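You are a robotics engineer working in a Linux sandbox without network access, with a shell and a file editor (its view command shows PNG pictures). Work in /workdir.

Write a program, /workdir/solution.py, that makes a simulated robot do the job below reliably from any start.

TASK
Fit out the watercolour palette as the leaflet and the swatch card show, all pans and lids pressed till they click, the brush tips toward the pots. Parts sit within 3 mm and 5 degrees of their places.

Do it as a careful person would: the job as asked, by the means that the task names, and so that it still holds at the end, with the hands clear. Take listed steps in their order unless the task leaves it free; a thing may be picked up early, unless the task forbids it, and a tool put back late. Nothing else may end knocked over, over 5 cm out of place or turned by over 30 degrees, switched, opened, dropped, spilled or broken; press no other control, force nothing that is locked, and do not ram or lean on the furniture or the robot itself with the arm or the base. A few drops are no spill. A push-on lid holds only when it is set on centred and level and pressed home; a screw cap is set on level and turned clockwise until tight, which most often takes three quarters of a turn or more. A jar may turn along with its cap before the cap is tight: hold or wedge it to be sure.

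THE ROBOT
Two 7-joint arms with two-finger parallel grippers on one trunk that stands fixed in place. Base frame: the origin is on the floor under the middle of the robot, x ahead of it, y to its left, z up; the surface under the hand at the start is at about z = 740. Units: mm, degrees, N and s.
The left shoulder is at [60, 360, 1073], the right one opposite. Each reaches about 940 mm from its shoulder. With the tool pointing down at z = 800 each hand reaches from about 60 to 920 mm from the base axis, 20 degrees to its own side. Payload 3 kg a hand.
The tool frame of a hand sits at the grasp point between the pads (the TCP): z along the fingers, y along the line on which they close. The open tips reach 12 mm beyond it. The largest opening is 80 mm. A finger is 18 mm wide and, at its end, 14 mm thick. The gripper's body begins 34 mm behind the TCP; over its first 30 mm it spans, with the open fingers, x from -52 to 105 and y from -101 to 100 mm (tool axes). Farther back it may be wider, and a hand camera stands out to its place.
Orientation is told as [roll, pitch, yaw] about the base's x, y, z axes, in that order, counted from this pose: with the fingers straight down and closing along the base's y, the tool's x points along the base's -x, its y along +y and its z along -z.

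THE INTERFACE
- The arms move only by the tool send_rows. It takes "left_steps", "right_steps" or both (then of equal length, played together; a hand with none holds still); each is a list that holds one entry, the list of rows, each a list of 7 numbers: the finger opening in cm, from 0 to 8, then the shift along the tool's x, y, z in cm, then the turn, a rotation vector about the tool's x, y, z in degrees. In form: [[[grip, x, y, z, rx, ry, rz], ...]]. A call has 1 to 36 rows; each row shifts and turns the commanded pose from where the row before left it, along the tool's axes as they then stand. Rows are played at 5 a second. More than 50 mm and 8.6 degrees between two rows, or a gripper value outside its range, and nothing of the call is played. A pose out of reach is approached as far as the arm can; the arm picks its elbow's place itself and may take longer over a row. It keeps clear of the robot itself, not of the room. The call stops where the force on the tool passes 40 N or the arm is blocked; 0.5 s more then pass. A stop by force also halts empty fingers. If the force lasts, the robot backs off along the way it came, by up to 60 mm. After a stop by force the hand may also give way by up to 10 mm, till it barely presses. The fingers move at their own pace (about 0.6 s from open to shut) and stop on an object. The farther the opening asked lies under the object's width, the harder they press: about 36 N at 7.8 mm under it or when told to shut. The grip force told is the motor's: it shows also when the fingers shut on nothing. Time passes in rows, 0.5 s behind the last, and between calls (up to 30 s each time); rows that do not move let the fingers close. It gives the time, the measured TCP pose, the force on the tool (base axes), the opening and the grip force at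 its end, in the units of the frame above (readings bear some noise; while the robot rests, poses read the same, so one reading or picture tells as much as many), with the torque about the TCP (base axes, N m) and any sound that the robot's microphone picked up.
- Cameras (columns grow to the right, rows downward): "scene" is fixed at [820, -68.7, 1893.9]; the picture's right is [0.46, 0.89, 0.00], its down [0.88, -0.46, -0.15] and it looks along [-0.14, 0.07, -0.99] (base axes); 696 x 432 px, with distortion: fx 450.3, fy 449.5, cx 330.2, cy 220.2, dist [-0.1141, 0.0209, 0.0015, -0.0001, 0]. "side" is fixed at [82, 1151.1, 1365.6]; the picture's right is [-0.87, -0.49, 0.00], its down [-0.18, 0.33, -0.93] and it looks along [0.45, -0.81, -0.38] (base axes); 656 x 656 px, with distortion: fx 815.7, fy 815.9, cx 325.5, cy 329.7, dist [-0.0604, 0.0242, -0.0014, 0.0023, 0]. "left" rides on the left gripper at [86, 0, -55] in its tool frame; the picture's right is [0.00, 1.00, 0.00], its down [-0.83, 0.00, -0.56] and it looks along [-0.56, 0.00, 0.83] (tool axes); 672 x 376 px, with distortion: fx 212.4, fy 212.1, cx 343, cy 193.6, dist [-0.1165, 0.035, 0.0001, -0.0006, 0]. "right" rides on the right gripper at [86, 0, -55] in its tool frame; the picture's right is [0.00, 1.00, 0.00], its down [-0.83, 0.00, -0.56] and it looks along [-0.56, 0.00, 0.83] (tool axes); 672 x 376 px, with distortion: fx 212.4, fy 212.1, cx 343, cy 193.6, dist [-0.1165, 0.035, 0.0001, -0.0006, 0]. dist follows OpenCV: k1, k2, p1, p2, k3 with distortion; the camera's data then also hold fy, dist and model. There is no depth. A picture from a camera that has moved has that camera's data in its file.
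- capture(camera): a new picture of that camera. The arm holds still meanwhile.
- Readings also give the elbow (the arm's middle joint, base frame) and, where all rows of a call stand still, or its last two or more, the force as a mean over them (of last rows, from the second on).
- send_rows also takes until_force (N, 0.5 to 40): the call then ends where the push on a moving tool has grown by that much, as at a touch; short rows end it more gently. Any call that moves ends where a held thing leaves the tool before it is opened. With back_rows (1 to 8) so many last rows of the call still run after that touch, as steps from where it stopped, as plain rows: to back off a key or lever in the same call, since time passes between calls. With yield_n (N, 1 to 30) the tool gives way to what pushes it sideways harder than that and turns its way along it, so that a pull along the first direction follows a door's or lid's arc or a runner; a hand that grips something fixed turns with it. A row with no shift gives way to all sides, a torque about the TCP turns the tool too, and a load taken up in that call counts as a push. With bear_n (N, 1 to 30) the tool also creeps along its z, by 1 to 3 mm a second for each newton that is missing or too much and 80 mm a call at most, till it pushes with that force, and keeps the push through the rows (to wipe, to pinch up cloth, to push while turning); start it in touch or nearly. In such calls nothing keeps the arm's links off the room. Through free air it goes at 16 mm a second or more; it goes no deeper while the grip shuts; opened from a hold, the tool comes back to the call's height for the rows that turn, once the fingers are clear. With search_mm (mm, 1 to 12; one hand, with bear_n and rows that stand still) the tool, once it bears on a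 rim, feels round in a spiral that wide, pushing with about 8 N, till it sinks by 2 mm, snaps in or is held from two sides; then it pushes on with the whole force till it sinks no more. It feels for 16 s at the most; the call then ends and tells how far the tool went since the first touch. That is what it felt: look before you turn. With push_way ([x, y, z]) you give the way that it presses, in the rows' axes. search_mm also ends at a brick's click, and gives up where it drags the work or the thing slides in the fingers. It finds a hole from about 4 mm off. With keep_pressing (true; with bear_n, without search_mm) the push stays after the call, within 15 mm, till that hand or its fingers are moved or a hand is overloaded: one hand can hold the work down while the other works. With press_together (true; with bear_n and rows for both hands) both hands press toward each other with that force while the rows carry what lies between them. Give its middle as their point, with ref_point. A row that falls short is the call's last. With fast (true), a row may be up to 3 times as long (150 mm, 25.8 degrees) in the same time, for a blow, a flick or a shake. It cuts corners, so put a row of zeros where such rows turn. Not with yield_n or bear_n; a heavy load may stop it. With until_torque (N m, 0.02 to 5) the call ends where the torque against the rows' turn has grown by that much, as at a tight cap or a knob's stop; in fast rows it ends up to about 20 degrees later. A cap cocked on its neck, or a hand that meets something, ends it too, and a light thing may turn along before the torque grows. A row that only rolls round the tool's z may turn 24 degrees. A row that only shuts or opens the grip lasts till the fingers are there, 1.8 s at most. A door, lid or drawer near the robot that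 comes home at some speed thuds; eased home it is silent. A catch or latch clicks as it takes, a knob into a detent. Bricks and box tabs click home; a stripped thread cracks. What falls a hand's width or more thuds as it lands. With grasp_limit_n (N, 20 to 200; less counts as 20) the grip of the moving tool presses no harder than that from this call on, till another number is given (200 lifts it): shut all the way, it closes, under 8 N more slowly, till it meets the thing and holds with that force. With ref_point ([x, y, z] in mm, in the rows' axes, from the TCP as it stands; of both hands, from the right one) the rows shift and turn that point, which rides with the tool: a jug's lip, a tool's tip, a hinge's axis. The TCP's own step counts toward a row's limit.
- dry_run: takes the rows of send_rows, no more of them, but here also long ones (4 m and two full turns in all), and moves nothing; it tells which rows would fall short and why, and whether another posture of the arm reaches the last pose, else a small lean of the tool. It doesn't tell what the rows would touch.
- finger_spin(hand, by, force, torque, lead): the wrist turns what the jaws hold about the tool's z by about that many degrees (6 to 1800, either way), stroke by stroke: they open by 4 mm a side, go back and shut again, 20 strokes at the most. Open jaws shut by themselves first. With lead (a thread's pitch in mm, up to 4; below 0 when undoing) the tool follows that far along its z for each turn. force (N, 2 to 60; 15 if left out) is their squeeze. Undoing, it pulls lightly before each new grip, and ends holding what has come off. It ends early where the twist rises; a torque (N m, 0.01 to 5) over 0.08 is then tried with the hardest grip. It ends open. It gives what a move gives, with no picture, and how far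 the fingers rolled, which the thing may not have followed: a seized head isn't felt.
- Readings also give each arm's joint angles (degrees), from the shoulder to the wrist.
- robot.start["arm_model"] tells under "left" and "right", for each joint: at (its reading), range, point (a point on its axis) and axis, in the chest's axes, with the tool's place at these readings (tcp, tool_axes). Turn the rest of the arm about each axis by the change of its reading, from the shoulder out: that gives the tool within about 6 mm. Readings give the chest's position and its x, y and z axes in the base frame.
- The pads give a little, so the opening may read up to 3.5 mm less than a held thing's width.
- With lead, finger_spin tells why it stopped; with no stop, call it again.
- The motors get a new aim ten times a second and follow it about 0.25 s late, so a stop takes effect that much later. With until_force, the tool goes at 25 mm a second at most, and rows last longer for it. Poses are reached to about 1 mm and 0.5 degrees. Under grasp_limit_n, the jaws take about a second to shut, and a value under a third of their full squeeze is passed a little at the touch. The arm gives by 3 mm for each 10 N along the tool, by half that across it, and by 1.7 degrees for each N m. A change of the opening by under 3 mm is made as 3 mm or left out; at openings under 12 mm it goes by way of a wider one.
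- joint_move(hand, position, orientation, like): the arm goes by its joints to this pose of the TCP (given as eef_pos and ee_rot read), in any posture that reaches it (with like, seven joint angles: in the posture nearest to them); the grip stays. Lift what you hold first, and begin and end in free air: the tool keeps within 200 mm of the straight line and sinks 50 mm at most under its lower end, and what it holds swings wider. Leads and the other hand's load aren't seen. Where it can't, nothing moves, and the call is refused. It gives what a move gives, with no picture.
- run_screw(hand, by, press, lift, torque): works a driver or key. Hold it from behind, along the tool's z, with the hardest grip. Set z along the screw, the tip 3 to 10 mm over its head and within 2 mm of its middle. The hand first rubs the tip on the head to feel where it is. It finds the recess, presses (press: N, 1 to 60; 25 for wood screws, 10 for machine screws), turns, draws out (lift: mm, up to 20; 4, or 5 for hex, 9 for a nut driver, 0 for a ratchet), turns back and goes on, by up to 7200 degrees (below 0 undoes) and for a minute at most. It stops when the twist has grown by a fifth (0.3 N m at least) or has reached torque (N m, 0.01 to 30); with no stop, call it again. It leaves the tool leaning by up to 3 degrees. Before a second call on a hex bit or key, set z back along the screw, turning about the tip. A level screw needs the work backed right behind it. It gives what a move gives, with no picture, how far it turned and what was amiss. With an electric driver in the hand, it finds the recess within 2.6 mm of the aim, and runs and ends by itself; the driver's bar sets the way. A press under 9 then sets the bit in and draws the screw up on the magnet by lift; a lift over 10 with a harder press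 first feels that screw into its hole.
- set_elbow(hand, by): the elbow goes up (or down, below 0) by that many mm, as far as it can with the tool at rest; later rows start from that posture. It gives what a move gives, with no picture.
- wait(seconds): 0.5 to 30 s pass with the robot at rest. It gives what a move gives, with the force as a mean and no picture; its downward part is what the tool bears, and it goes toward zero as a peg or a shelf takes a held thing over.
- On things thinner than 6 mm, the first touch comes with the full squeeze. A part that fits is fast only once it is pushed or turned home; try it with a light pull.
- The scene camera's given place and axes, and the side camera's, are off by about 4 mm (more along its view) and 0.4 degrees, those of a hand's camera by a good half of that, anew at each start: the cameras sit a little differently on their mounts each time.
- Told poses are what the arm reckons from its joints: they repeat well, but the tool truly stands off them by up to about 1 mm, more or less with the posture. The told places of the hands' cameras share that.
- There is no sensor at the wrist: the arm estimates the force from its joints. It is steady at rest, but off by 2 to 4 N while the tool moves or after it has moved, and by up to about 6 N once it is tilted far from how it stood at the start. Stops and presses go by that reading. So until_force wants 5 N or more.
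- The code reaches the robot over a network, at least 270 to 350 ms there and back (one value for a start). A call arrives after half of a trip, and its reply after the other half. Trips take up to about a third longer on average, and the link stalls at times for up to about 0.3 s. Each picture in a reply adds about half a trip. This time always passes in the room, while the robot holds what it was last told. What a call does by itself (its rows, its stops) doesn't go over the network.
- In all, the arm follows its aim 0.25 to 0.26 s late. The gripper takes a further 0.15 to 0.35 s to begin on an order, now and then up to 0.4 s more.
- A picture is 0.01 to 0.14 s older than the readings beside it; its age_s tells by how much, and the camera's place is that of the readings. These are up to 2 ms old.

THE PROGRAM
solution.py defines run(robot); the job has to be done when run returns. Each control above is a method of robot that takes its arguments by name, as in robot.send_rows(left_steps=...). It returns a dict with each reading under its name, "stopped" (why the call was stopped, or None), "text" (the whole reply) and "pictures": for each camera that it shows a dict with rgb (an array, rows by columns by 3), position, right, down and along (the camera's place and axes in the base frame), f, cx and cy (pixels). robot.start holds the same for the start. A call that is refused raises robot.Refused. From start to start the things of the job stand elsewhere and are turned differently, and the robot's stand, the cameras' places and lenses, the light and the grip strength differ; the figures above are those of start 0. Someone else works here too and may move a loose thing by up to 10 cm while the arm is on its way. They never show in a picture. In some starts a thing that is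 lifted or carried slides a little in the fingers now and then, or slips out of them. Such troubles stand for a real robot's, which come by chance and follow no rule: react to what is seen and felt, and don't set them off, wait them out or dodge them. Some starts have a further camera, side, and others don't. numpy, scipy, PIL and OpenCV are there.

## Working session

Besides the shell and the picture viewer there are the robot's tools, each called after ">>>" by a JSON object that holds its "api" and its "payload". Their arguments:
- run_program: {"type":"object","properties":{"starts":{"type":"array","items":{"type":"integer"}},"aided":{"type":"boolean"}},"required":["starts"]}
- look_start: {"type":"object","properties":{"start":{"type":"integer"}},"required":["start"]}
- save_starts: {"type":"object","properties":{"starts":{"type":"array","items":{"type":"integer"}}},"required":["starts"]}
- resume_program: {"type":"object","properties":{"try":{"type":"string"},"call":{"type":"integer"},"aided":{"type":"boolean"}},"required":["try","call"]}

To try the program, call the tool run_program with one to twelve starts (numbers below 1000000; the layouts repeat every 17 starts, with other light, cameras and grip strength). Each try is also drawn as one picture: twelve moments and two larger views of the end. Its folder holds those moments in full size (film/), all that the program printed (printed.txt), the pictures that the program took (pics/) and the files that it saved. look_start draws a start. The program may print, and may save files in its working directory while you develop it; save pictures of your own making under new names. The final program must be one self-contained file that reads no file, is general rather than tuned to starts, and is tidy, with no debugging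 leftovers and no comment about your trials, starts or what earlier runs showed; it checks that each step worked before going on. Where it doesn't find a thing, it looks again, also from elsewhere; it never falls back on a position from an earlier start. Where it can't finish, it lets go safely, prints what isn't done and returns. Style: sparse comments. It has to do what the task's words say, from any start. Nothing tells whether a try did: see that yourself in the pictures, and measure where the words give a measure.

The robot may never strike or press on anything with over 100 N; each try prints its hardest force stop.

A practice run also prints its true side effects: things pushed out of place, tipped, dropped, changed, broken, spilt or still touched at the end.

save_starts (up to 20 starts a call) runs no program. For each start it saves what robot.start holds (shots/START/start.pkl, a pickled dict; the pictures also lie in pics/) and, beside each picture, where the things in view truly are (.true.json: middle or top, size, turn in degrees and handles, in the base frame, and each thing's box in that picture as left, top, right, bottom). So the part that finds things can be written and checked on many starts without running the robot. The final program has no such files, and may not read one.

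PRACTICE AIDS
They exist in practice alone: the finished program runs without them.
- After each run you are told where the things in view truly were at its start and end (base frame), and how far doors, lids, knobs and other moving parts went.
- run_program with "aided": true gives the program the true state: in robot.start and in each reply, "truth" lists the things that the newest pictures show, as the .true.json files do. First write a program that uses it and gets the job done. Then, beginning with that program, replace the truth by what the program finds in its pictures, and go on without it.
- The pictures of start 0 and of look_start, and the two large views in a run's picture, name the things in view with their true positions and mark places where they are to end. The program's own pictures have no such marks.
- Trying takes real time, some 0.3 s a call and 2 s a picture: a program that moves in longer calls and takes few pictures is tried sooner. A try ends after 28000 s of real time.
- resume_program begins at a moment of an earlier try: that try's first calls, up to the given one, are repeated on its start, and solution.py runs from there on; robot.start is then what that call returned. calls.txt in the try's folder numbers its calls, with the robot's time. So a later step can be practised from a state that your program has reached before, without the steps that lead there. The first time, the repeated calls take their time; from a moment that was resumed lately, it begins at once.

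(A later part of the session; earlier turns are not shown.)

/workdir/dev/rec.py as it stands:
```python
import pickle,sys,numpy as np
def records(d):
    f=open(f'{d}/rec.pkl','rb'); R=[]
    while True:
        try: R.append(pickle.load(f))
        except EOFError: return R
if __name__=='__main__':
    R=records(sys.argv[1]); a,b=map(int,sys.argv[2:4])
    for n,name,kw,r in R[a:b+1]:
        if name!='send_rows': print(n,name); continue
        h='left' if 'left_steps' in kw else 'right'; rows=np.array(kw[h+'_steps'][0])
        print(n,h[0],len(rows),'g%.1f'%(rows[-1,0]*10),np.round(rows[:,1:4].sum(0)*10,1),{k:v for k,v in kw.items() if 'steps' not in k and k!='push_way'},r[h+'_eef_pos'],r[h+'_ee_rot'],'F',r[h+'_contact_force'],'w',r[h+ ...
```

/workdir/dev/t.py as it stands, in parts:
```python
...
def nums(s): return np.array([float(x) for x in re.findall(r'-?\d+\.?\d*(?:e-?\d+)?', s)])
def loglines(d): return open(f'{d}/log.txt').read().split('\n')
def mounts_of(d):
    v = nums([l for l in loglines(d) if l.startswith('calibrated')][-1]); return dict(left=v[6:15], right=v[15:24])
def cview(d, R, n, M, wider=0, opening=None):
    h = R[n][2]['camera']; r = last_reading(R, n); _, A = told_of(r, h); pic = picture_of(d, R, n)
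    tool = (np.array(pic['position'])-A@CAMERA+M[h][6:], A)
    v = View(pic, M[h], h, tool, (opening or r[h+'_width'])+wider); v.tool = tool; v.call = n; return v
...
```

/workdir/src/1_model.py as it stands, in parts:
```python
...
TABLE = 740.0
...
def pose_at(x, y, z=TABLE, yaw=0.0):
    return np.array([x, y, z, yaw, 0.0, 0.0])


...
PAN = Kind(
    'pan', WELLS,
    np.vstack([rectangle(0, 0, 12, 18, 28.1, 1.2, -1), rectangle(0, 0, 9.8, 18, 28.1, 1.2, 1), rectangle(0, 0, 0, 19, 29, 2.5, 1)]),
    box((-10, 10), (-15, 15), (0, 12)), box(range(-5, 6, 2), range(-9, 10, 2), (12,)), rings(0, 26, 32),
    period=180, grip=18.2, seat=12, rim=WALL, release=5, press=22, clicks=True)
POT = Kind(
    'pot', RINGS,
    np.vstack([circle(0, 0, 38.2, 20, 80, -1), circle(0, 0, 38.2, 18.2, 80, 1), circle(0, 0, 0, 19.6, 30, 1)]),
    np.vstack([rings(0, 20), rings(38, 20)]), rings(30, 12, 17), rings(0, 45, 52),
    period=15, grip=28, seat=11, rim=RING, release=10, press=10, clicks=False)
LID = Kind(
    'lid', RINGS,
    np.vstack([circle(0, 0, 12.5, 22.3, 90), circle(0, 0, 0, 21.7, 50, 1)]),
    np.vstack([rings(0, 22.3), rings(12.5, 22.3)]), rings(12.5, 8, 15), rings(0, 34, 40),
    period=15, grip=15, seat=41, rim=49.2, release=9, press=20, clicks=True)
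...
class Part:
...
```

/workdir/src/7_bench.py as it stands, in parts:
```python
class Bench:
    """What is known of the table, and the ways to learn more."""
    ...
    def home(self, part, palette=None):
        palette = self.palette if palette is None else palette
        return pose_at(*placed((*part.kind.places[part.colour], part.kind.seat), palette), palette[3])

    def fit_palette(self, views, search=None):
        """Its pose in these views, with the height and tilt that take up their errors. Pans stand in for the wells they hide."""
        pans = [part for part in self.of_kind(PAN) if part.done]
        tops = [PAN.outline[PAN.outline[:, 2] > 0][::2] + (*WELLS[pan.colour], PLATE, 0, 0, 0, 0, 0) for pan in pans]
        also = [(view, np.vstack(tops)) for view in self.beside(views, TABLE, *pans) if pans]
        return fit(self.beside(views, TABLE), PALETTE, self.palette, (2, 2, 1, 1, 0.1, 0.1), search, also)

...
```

```bash
cd /workdir && cat src/7_bench.py
```

```text
class Bench:
    """What is known of the table, and the ways to learn more."""

    def __init__(self, robot):
        self.arms = Arms(robot)
        self.palette, self.stands, self.parts = None, [], []
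        self.fixtures = [block(pose_at(0, 0), 0, 0, 5000, 5000, 0)]
        self.palette_moved, self.leads, self.phantoms = False, [], []

    def blocks(self, *but):
        palette = [] if self.palette is None else palette_blocks(self.palette)
        return np.array(self.fixtures + palette + [part_block(p) for p in self.parts if p not in but])

    def blocks_in_flight(self, load=None):
        """Things get moved, so an empty hand allows for a pot anywhere. A load is kept lower, lest it fall far."""
        return np.vstack([self.blocks(load), block(pose_at(0, 0), 0, 0, 5000, 5000, RING if load else POT.height)])

    def park(self, hand):
        self.fly(hand, parked(hand))
        if self.arms.twisted(hand):
            self.arms.straighten(hand)

    def travel(self, hand, goal, load=None):
        """Goes up, over and down; load is the part in the hand. The other hand gets out of the way first."""
        for each in HANDS:
            if np.linalg.norm(self.arms.stance(each) - parked(each)) > 20 if each != hand else self.arms.twisted(hand) and not load:
                self.park(each)
        self.fly(hand, goal, load)

    def fly(self, hand, goal, load=None):
        arms = self.arms
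        start, goal = arms.stance(hand, aimed=True), unwound(hand, goal)
        points = hand_points(max(arms.openings[hand], arms.width(hand)))
        if load:
            place, axes = arms.tool(hand)
            points = np.vstack([points, (placed(load.kind.outline[::4, :3] * (1, 1, 0), load.pose) - place) @ axes])
        way = best_way(hand, start, goal, points, self.blocks_in_flight(load), TABLE if load else goal[2])
        if np.abs(goal - start)[[0, 1, 3, 4, 5]].max() > 1:
            arms.reach(hand, way[0], 25)
            arms.move(hand, way[-1], 35 if load else 48, way[1:-1])
        arms.reach(hand, goal, 25)

    def look_at(self, place, distance, yaw, hands=HANDS, slant=-20):
        """A view of a place, from as near to that yaw and lean as a hand can get. At the least lean it is from straight above."""
        blocks, options = self.blocks_in_flight(), []
        for hand, turned, lean, farther in product(hands, range(-150, 181, 30), (-20, -5, 10, 25), (0, 50)):
            stance = look_stance(np.array([*place[:2], TABLE + 12]), distance + farther, yaw + turned, lean)
            cost = awkwardness(hand, stance, 80, blocks, 10) + abs(turned) / 30 + abs(lean - slant) / 5 + farther / 20
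            options.append((cost + abs(place[1] - self.arms.stance(hand)[1]) / 300, hand, stance))
        cost, hand, stance = min(options, key=lambda o: o[0])
        if cost == np.inf:
            return []
        self.travel(hand, stance)
        return [self.arms.view(hand)]

    def look_round(self, place, distance):
        return [view for yaw in (-60, 60) for view in self.look_at(place, distance, yaw)]

    def look_closely(self, place):
        """From above, and slantwise from two sides, which tells heights."""
        return [view for yaw, slant in ((-70, 10), (0, -20), (70, 10)) for view in self.look_at(place, 160, yaw, slant=slant)]

    def sweep(self, nearer=0):
        """Views of the table from high up."""
        views = []
        for hand in HANDS:
            self.arms.openings[hand] = 80.0
            for x, y in ((480, 130), (630, 130), (630, 390), (480, 390)):
                self.travel(hand, np.array([x - nearer, (y - nearer) * side_of(hand), 920, 0, -15, 0]))
                views.append(self.arms.view(hand))
        self.park(hand)
        return views

    def find_large(self, name, find, views):
        """Adds further views while the thing is not found in those at hand."""
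        for nearer, least in ((0, 0.25), (40, 0.2), (80, 0.12)):
            views += self.sweep(nearer) if nearer else []
            pose, share = find(views)
            note(name, pose, share)  #D
            if share > least:
                return pose
        raise Trouble(f'the {name} is not to be seen')

    def survey(self):
        arms = self.arms
        first = [arms.view(hand, arms.robot.start['pictures'][hand]) for hand in HANDS]
        views = self.sweep()
        scene = View(arms.picture('scene'), np.zeros(9))
        self.palette = self.find_large('palette', find_palette, views)
        self.calibrate(views, first)
        for name, size in STANDS.items():
            pose = self.find_large(name, lambda more: find_stand([scene] + first + more, name), views)
            self.stands.append(placed(stand_corners(*size), pose))
            self.fixtures += stand_blocks(pose, *size)
            for view in (scene, *first, *views):
                view.cover(self.stands[-1])
        for _ in range(3):
            for hand, yaw in product(HANDS, (70, -90, -170)):
                views += self.look_at(self.palette, 200, yaw * side_of(hand), (hand,))
            if fit(views[-3:], PALETTE, self.palette, (3, 3, 1, 1, 0, 0), (6, 6, 1))[1] > 0.2:
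                break
            views = self.sweep()
            self.palette = self.find_large('palette', find_palette, views)
        self.calibrate(views)
        for y in (-460, -240, -20, 200, 420):
            views += self.look_at((790, y), 240, 90 if y < 0 else -90)
        self.take_in(views, LOW, HIGH)
        self.note_rest()
        self.search_all()

    def calibrate(self, views, others=()):
        self.palette, self.arms.mounts = calibrate(views, self.palette, self.arms.mounts)
        for view in (*views, *others):
            view.remount(self.arms.mounts[view.hand])
        note('calibrated', self.palette, *self.arms.mounts.values())  #D

    def home(self, part, palette=None):
        palette = self.palette if palette is None else palette
        return pose_at(*placed((*part.kind.places[part.colour], part.kind.seat), palette), palette[3])

    def fit_palette(self, views, search=None):
        """Its pose in these views, with the height and tilt that take up their errors. Pans stand in for the wells they hide."""
        pans = [part for part in self.of_kind(PAN) if part.done]
        tops = [PAN.outline[PAN.outline[:, 2] > 0][::2] + (*WELLS[pan.colour], PLATE, 0, 0, 0, 0, 0) for pan in pans]
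        also = [(view, np.vstack(tops)) for view in self.beside(views, TABLE, *pans) if pans]
        return fit(self.beside(views, TABLE), PALETTE, self.palette, (2, 2, 1, 1, 0.1, 0.1), search, also)

    def refit_palette(self, views, search=None):
        pose, share = self.fit_palette(views, search)
        note('    palette', [v.call for v in views], pose, round(share, 2))  #D
        self.palette_moved = share < 0.25
        if self.palette_moved:
            raise Trouble('the palette is not where it was')
        self.palette = pose_at(*pose[:2], TABLE, pose[3])
        for part in self.parts:
            if part.done:
                part.pose = self.home(part)
        return pose

    def locate_palette(self):
        views = self.look_round(self.palette, 260)
        pose, share = find_palette(views)
        note('palette again', pose, share)  #D
        if share > 0.2:
            self.palette = pose_at(*pose[:3], self.palette[3] + wrap(pose[3] - self.palette[3], 180))
        self.refit_palette(views, (3, 3, 1))

    def of_kind(self, kind):
        return [part for part in self.parts if part.kind.name == kind.name]

    def find(self, kind, colour):
        return next((part for part in self.of_kind(kind) if part.colour == colour), None)

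    def lacking(self, kind):
        return len(kind.places) - len(self.of_kind(kind))

    def wanted(self, kind):
        return np.array([self.find(kind, colour) is None for colour in kind.places])

    def take_in(self, views, low, high, fallen=False):
        """Adds the lacking parts that these views show on a piece of the table; fallen ones may lie anyhow, and on anything."""
        views = [view.without(self.stands) for view in views]
        palette = placed(box((-145, 145), (-92, 92), (0, PLATE)), self.palette)
        for sure in (True, False):
            for kind in filter(self.lacking, (BRUSH, POT, LID, PAN)):
                ways = [(kind, 0)] + [(kind, REST)] * (kind is BRUSH) + [(kind, foot) for foot in (6, 11, 15, 19, 24) if fallen]
                ways += [(way, foot) for way in (PAN_FACE_DOWN, PAN_ON_SIDE) for foot in (0, 11) if fallen and kind is PAN]
                found = []
                for way, foot in ways if not (sure and fallen) else ():
                    clear = self.beside([view.without([] if foot % REST else [palette]) for view in views], TABLE + foot)
                    found += sightings(clear, way, low, high, TABLE + foot, self.wanted(kind))
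                self.choose(kind, found, sure)

    def choose(self, kind, found, sure):
        """Takes on the sure sightings, or else those that a close look bears out."""
        found = [(score - 0.3 * any(np.linalg.norm(part.pose[:2] - place) < 12 for place in self.phantoms), part)
                 for score, part in found if self.is_borne(part)]
        for _ in range(self.lacking(kind) + 5):
            found = [(score, part) for score, part in found if score > (0.85 if sure else 0.4) and not self.clashes(part)]
            if not found or not self.lacking(kind):
                break
            found.sort(key=lambda f: -f[0])
            part = found[0][1]
            note('  seen', kind.name, part.kind.quarters, part.pose[:4], round(float(found[0][0]), 2), part.dbg, self.lacking(kind))  #D
            rivals = [other for _, other in found if np.linalg.norm(other.pose[:2] - part.pose[:2]) < 12]
            found = [f for f in found if f[1] not in rivals]
            part = part if sure else self.identify(rivals)
            if part and not self.clashes(part):
                self.parts.append(part)
        self.assign(kind)

    def identify(self, rivals):
        """Looks closely at a doubtful thing; returns the best of its rival readings, if any holds."""
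        place, wanted = rivals[0].pose[:2], self.wanted(rivals[0].kind)
        views = self.look_closely(place)
        scores = [self.confirm(part, views, 4, 0.42) - 0.05 * part.misfits()[wanted].min() for part in rivals]
        part = rivals[np.argmax(scores)]
        note('  identified', part.kind.quarters, part.pose, np.round(scores, 2), np.round(part.misfits()[wanted].min(), 2))  #D
        if max(scores) > 0.25:
            part.inspected = True
            return part
        self.phantoms.append(place)
        return None

    def is_borne(self, part):
        """Something lies under it that is as high as its foot."""
        blocks = self.blocks()
        under = gaps(placed(part.kind.outline[::4, :3], part.pose), blocks)[0].min(0) < 0
        return not part.astray or part.pose[2] < blocks[under, 6].max() + 4

    def clashes(self, part):
        return any(overlap(part, other) > 20 and other.hull()[:, 2].max() > part.pose[2] + 9 for other in self.parts)

    def beside(self, views, foot, *but):
        """The views without the known parts that stand higher than that foot."""
        hulls = [part.hull() for part in self.parts if part not in but]
        return [view.without([hull for hull in hulls if hull[:, 2].max() > foot + 9]) for view in views]

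    def note_rest(self):
        brushes = [part.pose for part in self.of_kind(BRUSH) if part.pose[2] > TABLE]
        for pose in brushes + [np.array([*np.mean(brushes, 0)[:3], *brushes[0][3:]])] if brushes else ():
            self.fixtures += rest_blocks(pose)

    def confirm(self, part, views, search, least=0.3):
        """Fits a part anew. Returns the share of its outline that the pictures bear out, or 0 where that is too little."""
        turning = 0 if part.kind in (POT, LID) else 4
        views = self.beside(views, part.pose[2], part)
        loose = part.astray and len(views) > 1
        pose, share = fit(views, part.kind.outline, part.pose, (2, 2, 4 * loose, turning, 8 * loose, 8 * loose), (search, search, turning))
        note('    confirm', part.name, [v.call for v in views], pose, 'moved', (pose - part.pose)[:4], round(share, 2))  #D
        if share < least:
            return 0
        part.pose = pose
        for view in views:
            note_colour(part, view)
        return share

    def assign(self, kind):
        """Gives the loose parts of a kind the colours that fit best all in all; returns the table of misfits."""
        parts = [part for part in self.of_kind(kind) if not part.done]
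        taken = [part.colour for part in self.of_kind(kind) if part.done]
        costs = np.array([part.misfits() for part in parts]).reshape(len(parts), len(kind.places)) + [1e3 * (c in taken) for c in kind.places]
        for i, j in zip(*linear_sum_assignment(costs)):
            parts[i].colour = list(kind.places)[j]
        return parts, costs

    def settle_colours(self, kind):
        """Looks closely at each part whose colour could be swapped for another's at little cost."""
        while True:
            parts, costs = self.assign(kind)
            rows, columns = linear_sum_assignment(costs)
            doubts = []
            for i, j in zip(rows, columns):
                barred = costs.copy()
                barred[i, j] = 1e3
                doubts.append(barred[linear_sum_assignment(barred)].sum() - costs[rows, columns].sum())
            if min(doubts, default=9) < 4: note('  colours', [(p.colour, round(float(c), 1), round(float(d), 1)) for p, c, d in zip(parts, costs[rows, columns], doubts) if d < 4])  #D
            unsure = [part for part, margin in zip(parts, doubts) if margin < 3 and not part.inspected]
            if not unsure:
                return
            unsure[0].inspected = True
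            if not self.confirm(unsure[0], self.look_round(unsure[0].pose, 150), 4):
                self.lose(unsure[0], 'is not where it was')

    def forget(self, part):
        self.parts.remove(part)
        self.leads.append(part.pose[:2])

    def lose(self, part, how):
        self.forget(part)
        raise Trouble(f'the {part.name} {how}')

    def search(self):
        """Looks for the parts that are lacking: round where they were last, then all over the table."""
        if self.leads or self.palette_moved:
            self.locate_palette()
        for place in self.leads:
            if any(map(self.lacking, KINDS)):
                self.take_in(self.look_round(place, 220), np.maximum(place - 170, LOW), np.minimum(place + 170, HIGH), fallen=True)
        if self.leads:
            self.search_all(fallen=True)
        self.leads = []

    def search_all(self, fallen=False):
        for x, y in product((420, 610, 800), (-450, -150, 150, 450)):
            if any(map(self.lacking, KINDS)):
                self.take_in(self.look_round((x, y), 230), (x - 130, y - 180), (x + 130, y + 180), fallen)
```

```bash
cd /workdir && cat src/8_job.py; cat dev/devhead.py dev/t.py dev/drops.py dev/e6.py dev/ed.py dev/sum.sh
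```

```text
class Job(Bench):
    """Brings the parts to their places."""

    def __init__(self, robot):
        super().__init__(robot)
        self.held = self.grasp = self.offset = self.origin = None
        self.middles = {hand: [0.0] for hand in HANDS}

    def hover(self, part, grasp):
        """Makes sure from right above that a part is still there, and is the one that is meant."""
        colour = part.colour
        self.travel(grasp.hand, raised(grasp.stance(part.kind, part.pose), 85))
        if not self.confirm(part, [self.arms.view(grasp.hand)], 5):
            self.lose(part, 'is not where it was')
        self.assign(part.kind)
        if part.colour != colour:
            part.barred.clear()
            raise Trouble(f'the {colour} {part.kind.name} is of another colour')

    def pick(self, part, grasp):
        arms, hand, kind = self.arms, grasp.hand, part.kind
        part.barred.append(grasp)
        self.hover(part, grasp)
        stance = unwound(hand, grasp.stance(kind, part.pose))
        arms.grip(hand, grasp.width + grasp.gap)
        arms.move(hand, raised(stance, max(TABLE + POT.height + 20 - stance[2], 30)))
        arms.move(hand, stance, 10, until_force=12)
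        if np.abs((stance - arms.stance(hand))[:4] / (1.5, 1.5, 0.7, 2)).max() > 1:
            arms.move(hand, stance)
        part.barred.clear()
        self.held, self.grasp = part, grasp
        self.origin = None if part.astray else part.pose
        place, axes = arms.tool(hand)
        self.offset = (part.pose[:3] + UP * kind.height / 2 - place) @ axes * (1, 0, 1)
        self.grasp_firmly()
        note('    gripped', arms.width(hand), arms.reading[f'{hand}_finger_force'], 'offset', self.offset)  #D
        if grasp.goal[2] > TABLE:
            self.look_past()

    def grasp_firmly(self):
        arms, hand, part = self.arms, self.grasp.hand, self.held
        arms.grip(hand, 0)
        if abs(arms.width(hand) - self.grasp.width + 1) > 2.5:
            part.pose, self.held = self.held_pose(), None
            if arms.width(hand) > 3:
                arms.grip(hand, min(arms.width(hand) + 8, 80))
            self.lose(part, 'is not in the hand')

    def held_pose(self):
        place, axes = self.arms.tool(self.grasp.hand)
        foot = place + axes @ self.offset - UP * self.held.kind.height / 2
        return pose_at(*foot, self.arms.stance(self.grasp.hand)[3] - self.grasp.turn)

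    def holding_at(self, pose, foot):
        """The stance in which the held part stands over a pose, with its foot at that height."""
        angles = pose[3] + self.grasp.turn, self.grasp.lean, 0.0
        middle = np.array([*pose[:2], foot + self.held.kind.height / 2])
        return np.array([*(middle - tool_axes(*angles) @ self.offset), *angles])

    def carry(self, pose, foot):
        self.held.pose = self.held_pose()
        self.travel(self.grasp.hand, self.holding_at(pose, foot), self.held)

    def look_past(self):
        """A view past the held part. It also tells where that lies in the hand, and how far it has slid down."""
        hand, part = self.grasp.hand, self.held
        view = self.arms.view(hand, wider=8)
        part.pose, axes = self.held_pose(), self.arms.tool(hand)[1]
        pose, share = fit([view], part.kind.outline, part.pose, (1.5, 1.5, 0, 0, 0, 0), (5, 5, 0))
        shift = (pose[:3] - part.pose[:3]) @ axes
        note('    in hand', view.call, shift, round(share, 2))  #D
        if share > 0.25 and abs(shift[1]) < 1.5:
            self.middles[hand].append(self.offset[1] + shift[1])
            self.offset[1] = np.mean(self.middles[hand])
            ray = view.origin - part.pose[:3] - UP * part.kind.height
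            if part.kind is BRUSH:
                self.offset[0] += shift[0] / 2
            elif shift[0] > -3:
                self.offset -= axes[2] * shift[0] * ray[2] / np.linalg.norm(ray[:2])
        part.pose = self.held_pose()
        return view.without([part.hull()])

    def refocus(self, views, too_high):
        """Close views tell better than the survey where the camera sits along its line of sight."""
        mount = self.arms.mounts[self.grasp.hand]
        mount[2] += np.clip(0.6 * too_high, -0.6, 0.6)
        for view in views:
            view.remount(mount)

    def aim(self, views):
        """Where the held part is to go, by these views. A lid goes by its pot, which has some play in the ring."""
        part = self.held
        goal = self.home(part, self.refit_palette(views, (4, 4, 1) if len(views) == 1 else None))
        goal[3] += part.kind.period * round(wrap(self.grasp.goal[3] - goal[3]) / part.kind.period)
        if part.kind is LID:
            clear = self.beside(views, TABLE, part, self.find(POT, part.colour))
            pot, share = fit(clear, POT.outline[POT.outline[:, 2] > 0], raised(goal, POT.seat - LID.seat), (0.7, 0.7, 0, 0, 0, 0))
            note('    pot', (pot - goal)[:2] @ turn(self.arms.stance(self.grasp.hand)[3])[:2, :2], round(share, 2))  #D
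            if share > 0.25:
                goal[:2] = pot[:2]
        self.refocus(views, goal[2] - TABLE - part.kind.seat)
        return goal

    def seat(self):
        """Lowers the held part into its place."""
        arms, hand, kind = self.arms, self.grasp.hand, self.held.kind
        self.carry(self.grasp.goal, TABLE + max(47, kind.rim + 25))
        views, floor = [self.look_past()], TABLE + kind.seat
        lowest_miss = floor + 0.65 * (kind.rim - kind.seat)
        for _ in range(3):
            arms.move(hand, self.holding_at(self.aim(views), TABLE + kind.rim + (12 if kind is LID else 5)), 15)
            views = [views[0], self.look_past()]
            goal = self.aim(views)
            arms.move(hand, self.holding_at(goal, TABLE + kind.rim + 1.5), 15)
            arms.clicked = False
            arms.bear(hand, 7)
            note('    first', self.held.name, 'off', (self.held_pose() - goal)[:3] @ turn(arms.stance(hand)[3]), round(self.held_pose()[2] - floor, 2))  #D
            if self.held_pose()[2] > lowest_miss and not arms.clicked:
                arms.bear(hand, 10, search_mm=3)
                note('    searched', (self.held_pose() - goal)[:3] @ turn(arms.stance(hand)[3]), round(self.held_pose()[2] - floor, 2))  #D
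            if self.held_pose()[2] < lowest_miss or arms.clicked:
                return
            arms.bear(hand, EASED)
            arms.rise(hand, self.holding_at(goal, TABLE + kind.rim + 12)[2])
        raise Trouble(f'the {self.held.name} does not go in')

    def put_in(self):
        arms, hand, part, kind = self.arms, self.grasp.hand, self.held, self.held.kind
        self.seat()
        if not arms.clicked:
            arms.bear(hand, kind.press)
        if kind.clicks and not arms.clicked:
            arms.bear(hand, kind.press, search_mm=3)
            note('    searched again', arms.clicked)  #D
        note('    pressed', part.name, arms.clicked, round(self.held_pose()[2] - TABLE - kind.seat, 2))  #D
        try:
            self.let_go(kind.release)
        finally:
            part.done = arms.clicked
        if kind.clicks and not arms.clicked:
            self.press(part)
        if kind.clicks:
            part.done = arms.clicked
        else:
            arms.rise(hand, arms.stance(hand)[2] + 30)
            part.done = self.in_place(part, [arms.view(hand)])

    def press(self, part):
        """Presses a part home with the shut fingertips."""
        arms, hand = self.arms, self.grasp.hand
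        stance = self.grasp.stance(part.kind, part.pose)
        stance[2] = part.pose[2] + part.kind.height + 18
        arms.grip(hand, 0)
        arms.move(hand, stance)
        for force in (20, 30):
            if not arms.clicked:
                arms.bear(hand, force)
        arms.bear(hand, EASED)
        arms.rise(hand, stance[2] + 25)

    def let_go(self, wider):
        arms, hand, part = self.arms, self.grasp.hand, self.held
        arms.bear(hand, EASED)
        part.pose, self.held = self.held_pose(), None
        arms.grip(hand, self.grasp.width + wider)
        arms.rise(hand, part.pose[2] + part.kind.height + 35, 15)

    def set_down(self, spots):
        """Leaves the held part on the first of these spots that turns out to be free."""
        arms, hand, part = self.arms, self.grasp.hand, self.held
        for spot in spots:
            self.carry(spot, TABLE + 26)
            arms.move(hand, self.holding_at(spot, spot[2] + 8), 10, until_force=12)
            arms.bear(hand, 6)
            if self.held_pose()[2] < spot[2] + 8:
                self.let_go(OPEN)
                part.pose[2] = spot[2]
                return
            arms.bear(hand, EASED)
        raise Trouble(f'there is no room for the {part.name}')

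    def free_hand(self):
        part = self.held
        self.grasp_firmly()
        origin, self.origin = self.origin, None
        spots = islice(free_spots(part.kind, self.grasp, self.held_pose(), self.blocks(part)), 0, 90, 30)
        self.set_down(chain([] if origin is None else [origin], spots))

    def roll_over(self, part, grasp):
        """Rolls a tumbled pan over by quarter turns, each with a new grip. How it lies then is left to be seen."""
        arms, hand, (first, last) = self.arms, grasp.hand, ROLLING
        self.hover(part, replace(grasp, lean=0))
        self.forget(part)
        arms.grip(hand, grasp.width + OPEN)
        self.travel(hand, rolling_stance(part.pose, grasp.turn, first, 50))
        try:
            for height in (6, 10)[-part.kind.quarters:]:
                arms.move(hand, rolling_stance(part.pose, grasp.turn, first, height + 8), 10, until_force=12)
                arms.move(hand, rolling_stance(part.pose, grasp.turn, first, height), 10, until_force=12)
                arms.grip(hand, 0)
                for lean, middle in ((first, 22), (last, 24), (last, 19 - height)):
                    arms.move(hand, rolling_stance(part.pose, grasp.turn, lean, middle), 15)
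                arms.grip(hand, grasp.width + OPEN)
        finally:
            arms.grip(hand, grasp.width + OPEN)

    def step(self, part):
        """One move of a part toward its place."""
        beneath = self.find(POT, part.colour) if part.kind is LID else None
        grasp = plan_move(part, self.home(part), self.palette[:3], self.blocks(part, beneath))
        note('STEP', part.name, self.arms.reading['clock'], grasp and (grasp.hand, grasp.turn, grasp.lean, grasp.roll, grasp.gap, grasp.higher, part.kind.quarters, grasp.goal is not None and grasp.goal[:4]))  #D
        if grasp is None:
            part.barred.clear()
            raise Trouble(f'there is no way to take the {part.name}')
        if grasp.goal is None:
            self.roll_over(part, grasp)
        elif grasp.goal[2] > TABLE:
            self.pick(part, grasp)
            self.put_in()
        else:
            self.pick(part, grasp)
            self.set_down([grasp.goal])

    def is_done(self, kind, colour):
        return any(part.done and part.colour == colour for part in self.of_kind(kind))

    def bring(self, kind, colour):
        for _ in range(10):
            try:
                if self.held:
                    self.free_hand()
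                self.search()
                self.settle_colours(kind)
                part = self.find(kind, colour)
                if part is None or part.done or kind is LID and not self.is_done(POT, colour):
                    return
                self.step(part)
            except Trouble as trouble:
                note('TROUBLE', self.arms.robot.n, trouble)  #D
                print(f'{colour} {kind.name}: {trouble}')

    def in_place(self, part, views):
        """Whether these views, or else two closer ones, show the part in its place."""
        for again in (False, True):
            views = self.look_round(part.pose, 150) if again else views
            home = self.home(part, self.fit_palette(views)[0])
            pose, share = fit(self.beside(views, home[2], part), part.kind.outline, home, (2, 2, 0, 1, 0, 0), (4, 4, 0))
            note('    review', part.name, [v.call for v in views], (pose - home)[:3] @ turn(home[3]), round((pose - home)[3], 2), round(share, 2))  #D
            if share > 0.25 and np.linalg.norm((pose - home)[:2]) < 2.1:
                return True
        return False

    def review(self):
        """Checks that all that was put in is still in its place. A shut lid vouches for its pot."""
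        if self.held:
            self.free_hand()
        self.search()
        views = self.look_round(self.palette, 190)
        self.refit_palette(views)
        for part in self.parts:
            if part.done and not (part.kind is POT and self.is_done(LID, part.colour)):
                part.done = self.in_place(part, views)

    def undone(self):
        return [(kind, colour) for kind in KINDS for colour in kind.places if not self.is_done(kind, colour)]

    def fit_out(self):
        self.survey()
        for _ in range(2):
            for kind, colour in self.undone():
                self.bring(kind, colour)
            try:
                self.review()
                if not self.undone():
                    return
            except Trouble as trouble:
                print(trouble)
            self.leads.append(self.palette[:2])

    def withdraw(self):
        """Sets down what is still held, at the worst right where it is, and takes both hands away."""
        for last in (False, False, True):
            try:
                if self.held and last:
                    self.arms.bear(self.grasp.hand, 6)
                    self.let_go(OPEN)
                elif self.held:
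                    self.free_hand()
                for hand in HANDS:
                    self.park(hand)
                return
            except Trouble as trouble:
                print(trouble)


def run(robot):
    robot = recorded(robot)  #D
    job = Job(robot)
    try:
        job.fit_out()
    except Trouble as trouble:
        print(trouble)
    job.withdraw()
    for kind, colour in job.undone():
        print(f'not done: the {colour} {kind.name}')
    note('END', [p.name for p in job.parts if not p.done], len(job.parts), job.arms.reading['clock'])  #D


import pickle, time
np.set_printoptions(suppress=True, linewidth=200, precision=2)
LOG = []


def note(*a):
    with open('log.txt', 'a') as f: print(*a, file=f)
    if str(a[0]).startswith(('END',)): print(*(str(x)[:110] for x in a))


def note_call(arms, hand, options):
    extra = [l[:250] for l in arms.reading['text'].split('\n') if not l.startswith(('left', 'right', 'clock', 'chest', 'stops so'))]
    if extra: note('      reply', arms.robot.n, extra)


class recorded:
    def __init__(s, robot):
        s.robot, s.start, s.Refused, s.n = robot, robot.start, robot.Refused, 0
        s.keep('start', {}, robot.start)

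    def keep(s, name, kw, r):
        for p in r.get('pictures', {}).values(): p['call'] = s.n
        light = {**r, 'pictures': {c: {k: v for k, v in p.items() if k != 'rgb'} for c, p in r.get('pictures', {}).items()}}
        with open('rec.pkl', 'ab') as f: pickle.dump((s.n, name, kw, light), f)

    def __getattr__(s, name):
        def call(**kw):
            r = getattr(s.robot, name)(**kw); s.n += 1; s.keep(name, kw, r)
            return r
        return call
import sys, glob, pickle, json, time
sys.path.insert(0, '/workdir/dev')
for _f in sorted(glob.glob('/workdir/src/[0-9]*.py')): exec(compile(open(_f).read(), _f, 'exec'))
def save(n, im): cv2.imwrite(f'/workdir/v/{n}.png', np.ascontiguousarray(im[..., ::-1]) if im.ndim == 3 else im)
def tile(ims, cols):
    ims = list(ims)
    while len(ims) % cols: ims.append(np.zeros_like(ims[0]))
    return np.vstack([np.hstack(ims[i:i+cols]) for i in range(0, len(ims), cols)])
def rundir(n): return glob.glob(f'/workdir/runs/00[345]_start{n}')[0]
def oldviews(d, pat='*survey'):
    out = []
    for f in sorted(glob.glob(f'{d}/snap_{pat}.pkl')):
        p = pickle.load(open(f, 'rb')); h = f.split('/')[-1].split('_')[2]; r = p['reading']
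        tool = None if h == 'scene' else (np.array(r[h+'_eef_pos']), Rotation.from_euler('xyz', r[h+'_ee_rot'], degrees=True).as_matrix() @ DOWN)
        v = View(p, np.zeros(9), h, tool, r.get(h+'_width', 80)); out.append(v)
    return out
def truth(n):
    T = {}
    for f in glob.glob(f'/workdir/shots/{n % 17}/pics/*.true.json'):
        th = json.load(open(f))['things']
        if len(th) == 16:
            names = ['palette', 'blue pot', 'green pot', 'red brush', 'black brush'] + [c+' pan' for c in COLOURS[:11]]
            return {k: np.array(t['centre']+[t['yaw']]) for k, t in zip(names, th)}
def top(im): return np.ascontiguousarray(im[::-1, ::-1])
def unlog(c): return np.clip(np.exp(c)-14, 0, 255).astype(np.uint8)
def overlay(view, items, f=2, crop=None):
    im = cv2.resize(view.rgb, None, fx=f, fy=f, interpolation=cv2.INTER_CUBIC)
    allp = []
    for outline, pose in items:
        t = Trace(view, outline, pose, 3); w = t.nearest(t.shifts(pose), 1.5)[1] if len(t.rows) else []
        for (u, v), k in zip(t.pixels, w):
            cv2.circle(im, (int(((u+.5)*f-.5)*16), int(((v+.5)*f-.5)*16)), 14, (0, 255, 0) if k > .4 else (255, 0, 255), -1, cv2.LINE_AA, 4); allp.append((u, v))
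    if crop:
        c = (np.mean(allp, 0) if allp else np.array([336, 188]))*f
        im = cv2.getRectSubPix(im, (crop, crop), tuple(map(float, c)))
    return top(im)
C0 = np.array([-0.68,0.42,0.17,-0.06,-0.23,-0.15,0,0,0]); np.set_printoptions(suppress=True,linewidth=170,precision=2)
def fitshape(groups, make, g0, gspread, mount=None, mspread=np.zeros(6), rounds=3, pspread=(3,3,0,3,0,0)):
    """groups: list of (views, pose); make(g) -> outline. Fits geometry g, poses, mount."""
    n = len(g0); mount = C0 if mount is None else mount
    vals = np.concatenate([g0, mount] + [p for _, p in groups]).astype(float)
    spread = np.concatenate([gspread, mspread] + [pspread]*len(groups)); prior = vals.copy()
    for r in range(rounds):
        o = make(vals[:n]); tr = []
        for k, (vs, _) in enumerate(groups):
            for v in vs:
                v.remount(vals[n:n+6]); t = Trace(v, np.c_[o, np.arange(len(o))], vals[n+6+6*k:n+12+6*k], 4); t.k = k; tr.append(t)
        def sh(x):
            o = make(x[:n]); out = []
            for t in tr:
                t.view.remount(x[n:n+6]); t.points = o[t.outline[:, 7].astype(int), :3]; out.append(t.shifts(x[n+6+6*t.k:n+12+6*t.k]))
            return out
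        vals = settle(tr, sh, vals, prior, spread)
    s = sh(vals); fitshape.res = [(t, t.nearest(a, 1.5)[0]-a, t.nearest(a, 1.5)[1]) for t, a in zip(tr, s)]
    print('geom', np.round(vals[:n], 2), 'mount', np.round(vals[n:n+6], 2), 'q', np.round(np.mean(np.concatenate([r[2] for r in fitshape.res])), 3))
    return vals[:n], vals[n:n+6], vals[n+6:].reshape(-1, 6)
def rect(x,y,z,w,l,n1,n2,facing=0):
    c=[np.array((x+i*w/2,y+j*l/2,z)) for i,j in ((-1,-1),(1,-1),(1,1),(-1,1))]
    return np.vstack([edge(c[i-1],c[i],np.linalg.norm(c[i]-c[i-1])/(n2,n1)[i%2],facing) for i in range(4)])
def orth(v, pose, xs, ys, z, res=0.1):
    X, Y = np.meshgrid(np.arange(*xs, res), np.arange(*ys, res)[::-1])
    im = v.pick(v.rgb, v.project(placed(np.stack([X, Y, 0*X+z], -1), pose)), cv2.INTER_CUBIC).copy()
    for u in range(int(xs[0]), int(xs[1])+1):
        if u % 5 == 0: cv2.line(im, (int((u-xs[0])/res), 0), (int((u-xs[0])/res), 8 if u % 10 else 20), (255, 0, 0))
    for u in range(int(ys[0]), int(ys[1])+1):
        if u % 5 == 0: cv2.line(im, (0, int((ys[1]-u)/res)), (8 if u % 10 else 20, int((ys[1]-u)/res)), (255, 0, 0))
    return im
def startviews(n):
    s = pickle.load(open(f'/workdir/shots/{n}/start.pkl', 'rb')); out = []
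    for h in HANDS:
        out.append(View(s['pictures'][h], np.zeros(9), h, (np.array(s[h+'_eef_pos']), Rotation.from_euler('xyz', s[h+'_ee_rot'], degrees=True).as_matrix() @ DOWN)))
    return out
def rectify(views, pose, w, L, res=0.5, pad=10):
    Y, S_ = np.meshgrid(np.arange(w/2+pad, -w/2-pad, -res), np.arange(L+pad, -pad, -res))
    P = placed(np.stack([0*Y, Y, 0*Y+2], -1)+S_[..., None]*SLOPE, pose); acc = 0; ws = 1e-9
    nrm = turn(pose[3]) @ [-np.cos(.5), 0, np.sin(.5)]
    for v in views:
        px = v.project(P); d = v.origin-P; k = (v.focal[0]*np.maximum(d@nrm, 0)/(d**2).sum(-1))**6*v.sees(px)
        acc = acc+v.pick(v.image, px, cv2.INTER_CUBIC)*k[..., None]; ws = ws+k
    return np.clip(acc/ws[..., None], 0, 255).astype(np.uint8)
def note(*a): print(*a)
def note_call(*a): pass
from rec import records
def told_of(r,h): return np.array(r[h+'_eef_pos']),Rotation.from_euler('xyz',r[h+'_ee_rot'],degrees=True).as_matrix()@DOWN
def rundir2(k): return glob.glob(f'/workdir/runs/{k:03d}_start*')[0] if isinstance(k,int) else k
def picture_of(d,R,n,cam=None):
    cam=cam or R[n][2]['camera']; p=dict(R[n][3]['pictures'][cam])
    fs=sorted((f for f in glob.glob(f'{d}/pics/*.png') if '/000_' not in f),key=lambda f:int(f.split('/')[-1].split('_')[0])); k=sum(r[1]=='capture' for r in R[:n])
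    if 'resumed' in R[0][2]: k+=len(fs)-sum(r[1]=='capture' for r in R)
    p['rgb']=cv2.imread(fs[k] if n else f'{d}/pics/000_{cam}.png')[...,::-1].copy(); return p
def last_reading(R,n):
    while R[n][1] not in('send_rows','start'): n-=1
    return R[n][3]
def view_of(d,R,n,mount=np.zeros(9),wider=0):
    h=R[n][2]['camera']; r=last_reading(R,n); p,A=told_of(r,h)
    return View(picture_of(d,R,n),mount,h,(p+mount[6:],A),r[h+'_width']+wider)
import re
def nums(s): return np.array([float(x) for x in re.findall(r'-?\d+\.?\d*(?:e-?\d+)?', s)])
def loglines(d): return open(f'{d}/log.txt').read().split('\n')
def mounts_of(d):
    v = nums([l for l in loglines(d) if l.startswith('calibrated')][-1]); return dict(left=v[6:15], right=v[15:24])
def cview(d, R, n, M, wider=0, opening=None):
    h = R[n][2]['camera']; r = last_reading(R, n); _, A = told_of(r, h); pic = picture_of(d, R, n)
    tool = (np.array(pic['position'])-A@CAMERA+M[h][6:], A)
    v = View(pic, M[h], h, tool, (opening or r[h+'_width'])+wider); v.tool = tool; v.call = n; return v
KIND = {k.name: k for k in KINDS}
def episodes(d):
    out = []
    for l in loglines(d):
        w = l.split()
        if l.startswith('STEP'): out.append(dict(name=w[1]+' '+w[2], kind=KIND[w[2]], hand=re.search("'(left|right)'", l)[1], g=nums(l.split("',")[1]), looks=[], lines=[]))
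        if not out: continue
        e = out[-1]; e['lines'].append(l)
        if l.startswith('    confirm') and ',' in l and 'pre' not in e: e['pre'] = nums(l.split(']')[0])[-2:].astype(int); e['pose'] = pose_at(*nums(l.split(']')[1])[:4])
        if l.startswith('    gripped'): e['offset'] = nums(l.split('offset')[1]); e['want'] = 1
        if l.startswith('      slack') and e.pop('want', 0): e['post'] = int(w[2])
        if l.startswith('    in hand'): e['looks'].append(int(w[2]))
    return out
exec(open('/workdir/dev/t.py').read())
def drops(d):
    R=records(d); out=[]
    for l in loglines(d):
        if not l.startswith('DROP'): continue
        w=l.split(); parts=l.split(']'); target=nums(parts[0]); calls=nums(parts[1]).astype(int); pal=nums(parts[2]); M=dict(left=nums(parts[3]),right=nums(parts[4]))
        things=[t for n in calls for t in R[n][3].get('truth',[])]
        out.append(dict(kind=KIND[w[1]],colour=w[2],target=target,calls=calls,palette=pal,M=M,R=R,d=d,things=things))
    return out
def dviews(e): return [cview(e['d'],e['R'],n,e['M']) for n in e['calls']]

def run(robot):
    robot = recorded(robot)
    job = Job(robot); arms = job.arms
    job.survey()
    for c in COLOURS[:3]: job.bring(PAN, c)
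    rng = np.random.default_rng(int(job.palette[0]))
    plan = [(PAN, 'pink', (97, 75), 0), (PAN, 'purple', (-70, 52), 0), (PAN, 'blue', (6, -54), 0), (PAN, 'teal', (60, -91), 0), (PAN, 'green', (-10, 12), 0),
            (PAN, 'beige', (-82, -68), 0), (PAN, 'brown', (143, -40), 0), (PAN, 'grey', (-110, 10), 0), (PAN, 'black', (40, 40), 0),
            (POT, 'blue', (80, -15), 0), (LID, 'green', (-40, 88), 0), (POT, 'green', (-146, -30), 0), (LID, 'blue', (110, 40), 0), (BRUSH, 'red', (-30, -30), 0)]
    for kind, colour, uv, _ in plan:
        try:
            part = job.find(kind, colour)
            target = placed((*uv, 0), job.palette)
            takes = [g for _, g in grasps(part, job.blocks(part), (0, 10, 20), True) if strain(g.hand, g.stance(kind, pose_at(*target[:2], 800, part.pose[3]))) < 9]
            if not takes: continue
            g = replace(takes[0], goal=pose_at(*target[:2], TABLE, part.pose[3])); hand = g.hand
            way = part.pose[:2] - target[:2]; way /= np.linalg.norm(way)
            job.pick(part, g)
            foot = TABLE + (74 if kind is LID else 48)
            job.carry(pose_at(*(target[:2] + way * 85), TABLE, part.pose[3]), foot)
            step = arms.told(hand)[1].T @ np.array([*(-way * 3.5), 0])
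            rows = [[0, *step, 0, 0, 0]] * 2 + [[(g.width + 25) / 10, *step, 0, 0, 0]] * 2 + [[(g.width + 25) / 10, 0, 0, 0, 0, 0, 0]] * 3
            arms.reading = robot.send_rows(**{hand + '_steps': [[[float(x) for x in r] for r in rows]]})
            arms.openings[hand] = g.width + 25; arms.aims[hand] = arms.told(hand); job.held = None; job.parts.remove(part)
            views = [v for yaw in (-135, -45, 45, 135) for v in job.look_at(target, 170, yaw, slant=10)] + job.look_at(target, 200, 0)
            note('DROP', kind.name, colour, target[:2], [v.call for v in views], job.palette, *arms.mounts.values())
        except Trouble as t:
            note('TROUBLE', t)
            if job.held: job.free_hand()
    for h in HANDS: job.park(h)
    arms.picture('scene')
def sub(f,a,b):
    f=[x for x in __import__('glob').glob(f'/workdir/src/{f}_*.py')][0]
    s=open(f).read(); assert s.count(a)==1,(f,a,s.count(a)); open(f,'w').write(s.replace(a,b))
def between(f,a,b,new):
    f=[x for x in __import__('glob').glob(f'/workdir/src/{f}_*.py')][0]
    s=open(f).read(); assert s.count(a)==1,(f,a,s.count(a)); i=s.index(a); j=s.index(b,i+1) if b else len(s); open(f,'w').write(s[:i]+new+s[j:])
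#!/bin/sh
# short summary of a run's log
python - "$@" <<'P'
import sys,re
for d in sys.argv[1:]:
    print('==',d); line=''
    for l in open(d+'/log.txt'):
        w=l.split()
        if l.startswith('STEP'):
            if line: print(line)
            line=' '.join(w[1:4])+' '+re.sub(r"[(']|array.*|, ",lambda m:' ' if m[0]==', ' else '',' '.join(w[4:])).replace('right','r').replace('left','l')
        elif l.startswith('    confirm'): line+=' c'+w[-1]
        elif l.startswith('    in hand'): line+=' h%.1f/%s'%(float(l.split('[')[1].split()[0]),w[-1])
        elif l.startswith('    first'): line+=' F'+re.sub(r'\s+',' ',l.split('off')[1].strip())
        elif l.startswith(('    searched','    pot','    SLID')): line+=' '+re.sub(r'\s+',' ',l.strip())
        elif l.startswith('    pressed'): line+=' P'+w[-2][0]+w[-1]
        elif 'heard: pop' in l or 'thud' in l: line+=' '+l.split('heard')[1][:14]
        elif l.startswith(('TROUBLE','straight','END')) or l.startswith('  seen') and line: line+='\n   '+l.strip()[:120]
        elif l.startswith('    review') and ('brush' in l or float(w[-1])<.5 and 'pot' not in l): line+='\n   '+l.strip()[:120]
    print(line)
P
```

```bash
cd /workdir && nproc && cat dev/plan.py && time python dev/plan.py 2>&1 | tail -25
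```

```text
2
exec(open('/workdir/dev/t.py').read())
T=pickle.load(open('dev/truth.pkl','rb')); S=pickle.load(open('dev/stands.pkl','rb'))
K={k.name:k for k in KINDS}
for n in range(17):
    pal=pose_at(*T[n]['palette'][:2],TABLE,T[n]['palette'][3]); parts={}
    for name,t in T[n].items():
        if name!='palette':
            c,k=name.split(); P=pose_at(*t[:2],TABLE,t[3] if k in('pan','brush') else 0)
            if k=="brush": P[:3]=placed((-17,0,13),P); P[2]=753
            parts[name]=Part(K[k],P,c)
    fixed=[block(pose_at(0,0),0,0,5000,5000,0)]+palette_blocks(pal)+sum((stand_blocks(S[n][k],*STANDS[k]) for k in STANDS),[])+sum((rest_blocks(p.pose) for p in parts.values() if p.kind is BRUSH),[])
    out=[]; t0=time.time()
    for kind in KINDS:
        for c,(u,v) in kind.places.items():
            p=parts[f'{c} {kind.name}']; goal=pose_at(*placed((u,v,kind.seat),pal),pal[3])
            B=np.array(fixed+[part_block(q) for q in parts.values() if q is not p and not (kind is LID and q.name==c+' pot')])
            for step in range(3):
                g=plan_move(p,goal,pal[:3],B)
                if g is None: out.append(p.name+' NONE'); break
                final=g.goal[2]>TABLE+1
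                if not final or g.lean or g.roll: out.append('%s %s t%d l%d r%d→%s'%(p.name,g.hand[0],g.turn,g.lean,g.roll,'home' if final else np.round(g.goal[:2]).astype(int)))
                p.pose=g.goal
                if final: break
    print(n,'%.0fs'%(time.time()-t0),'; '.join(out))
0 0s blue pot r t0 l10 r0→[ 730 -240]; red brush l t0 l0 r16→home
1 0s yellow pan r t90 l0 r0→[490 -60]; purple pan l t0 l-20 r0→[670 210]
2 1s red pan r t0 l0 r0→[ 580 -180]; purple pan l t180 l10 r0→[700 210]; blue pan r t180 l20 r0→[ 730 -210]; beige pan r t0 l-10 r0→[ 730 -210]
3 0s red pan r t0 l10 r0→[610  90]; green pot r t0 l10 r0→[ 730 -300]
4 0s yellow pan r t90 l0 r0→[ 610 -180]
5 1s pink pan l t90 l-20 r0→[ 730 -120]; beige pan r t90 l20 r0→[ 730 -150]; brown pan l t270 l20 r0→[730 150]; blue pot r t30 l20 r0→[ 580 -120]
6 0s orange pan l t0 l10 r0→[610 150]; blue pan r t180 l10 r0→[ 730 -210]; grey pan l t180 l-20 r0→[700 150]; black pan r t270 l10 r0→[ 730 -150]; blue pot r t0 l10 r0→[ 730 -210]
7 0s red brush l t180 l-10 r-16→home
8 0s green pan l t90 l20 r0→[640   0]; grey pan l t90 l0 r0→[640  30]; red brush l t0 l0 r16→home
9 0s purple pan l t90 l0 r0→[700  60]; brown pan l t270 l20 r0→[640 240]; red brush l t0 l0 r16→home
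10 0s beige pan r t270 l0 r0→[ 730 -240]; grey pan l t270 l10 r0→[700  30]; blue pot r t0 l20 r0→[ 670 -270]
11 1s red pan r t180 l20 r0→[550 -60]; blue pan r t90 l-10 r0→[ 730 -210]; grey pan l t180 l-20 r0→[610 210]
12 0s green pan r t90 l0 r0→[ 520 -150]
13 1s brown pan l t0 l10 r0→[700  90]; green lid r t45 l20 r0→[ 640 -150]
14 0s yellow pan r t270 l10 r0→[ 550 -180]; orange pan l t90 l0 r0→[550 210]
15 0s green pot r t0 l20 r0→[ 730 -300]; red brush l t0 l0 r16→home
16 0s yellow pan r t90 l0 r0→[700  90]; purple pan l t180 l10 r0→[730  90]
real	0m8.884s
user	0m7.630s
sys	0m1.093s
```

```bash
cd /workdir && cat > /tmp/t1.py <<'E'
exec(open('/workdir/dev/t.py').read())
d='runs/014_start20'; R=records(d); M=mounts_of(d)
class A: pass
b=Bench.__new__(Bench); b.palette=pose_at(644.4,-103.8,TABLE,0); b.parts=[]; b.stands=[]
pl=[l for l in loglines(d) if l.startswith('    palette')]
for l in pl[-9:]: print(l)
b.palette[3]=nums(pl[-12].split(']')[1])[3]
for k in (PAN,POT,LID):
    for c in k.places:
        p=Part(k,None,c,done=True); p.pose=b.home(p); b.parts.append(p)
print(b.palette)
for calls in ([439],[439,441],[449],[460],[460,462],[470]):
    vs=[cview(d,R,n,M,8) for n in calls]
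    print(calls, b.fit_palette(vs,(4,4,1) if len(vs)==1 else None))
E
python /tmp/t1.py
```

```text
    palette [579, 581] [ 644.48 -103.89  739.97  269.66    0.05    0.01] 0.68
    palette [579, 581] [ 644.48 -103.93  739.98  269.66    0.07    0.01] 0.68
    palette [579, 581] [ 644.48 -103.89  739.97  269.67    0.05    0.01] 0.68
    palette [579, 581] [ 644.48 -103.93  739.98  269.66    0.07    0.01] 0.68
    palette [579, 581] [ 644.49 -103.91  739.98  269.67    0.06    0.02] 0.68
    palette [579, 581] [ 644.48 -103.9   739.97  269.67    0.05    0.01] 0.68
    palette [579, 581] [ 644.49 -103.92  739.98  269.66    0.06    0.01] 0.68
    palette [579, 581] [ 644.48 -103.9   739.97  269.66    0.05    0.01] 0.68
    palette [579, 581] [ 644.48 -103.92  739.97  269.66    0.07    0.01] 0.68
[ 644.4  -103.8   740.    269.67    0.      0.  ]
[439] (array([ 644.07, -102.91,  739.96,  269.59,   -0.12,   -0.22]), np.float64(0.7563743233452546))
[439, 441] (array([ 644.07, -102.92,  740.07,  269.58,   -0.13,   -0.27]), np.float64(0.738326510026775))
[449] (array([ 644.08, -102.86,  739.93,  269.63,   -0.07,   -0.2 ]), np.float64(0.6966029226033927))
[460] (array([ 643.89, -102.65,  740.17,  269.47,   -0.18,   -0.23]), np.float64(0.7875445037109837))
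[460, 462] (array([ 644.03, -102.81,  740.34,  269.51,   -0.18,   -0.13]), np.float64(0.7158672681350879))
[470] (array([ 643.84, -102.81,  740.54,  269.59,   -0.05,   -0.12]), np.float64(0.7807323136853788))
```

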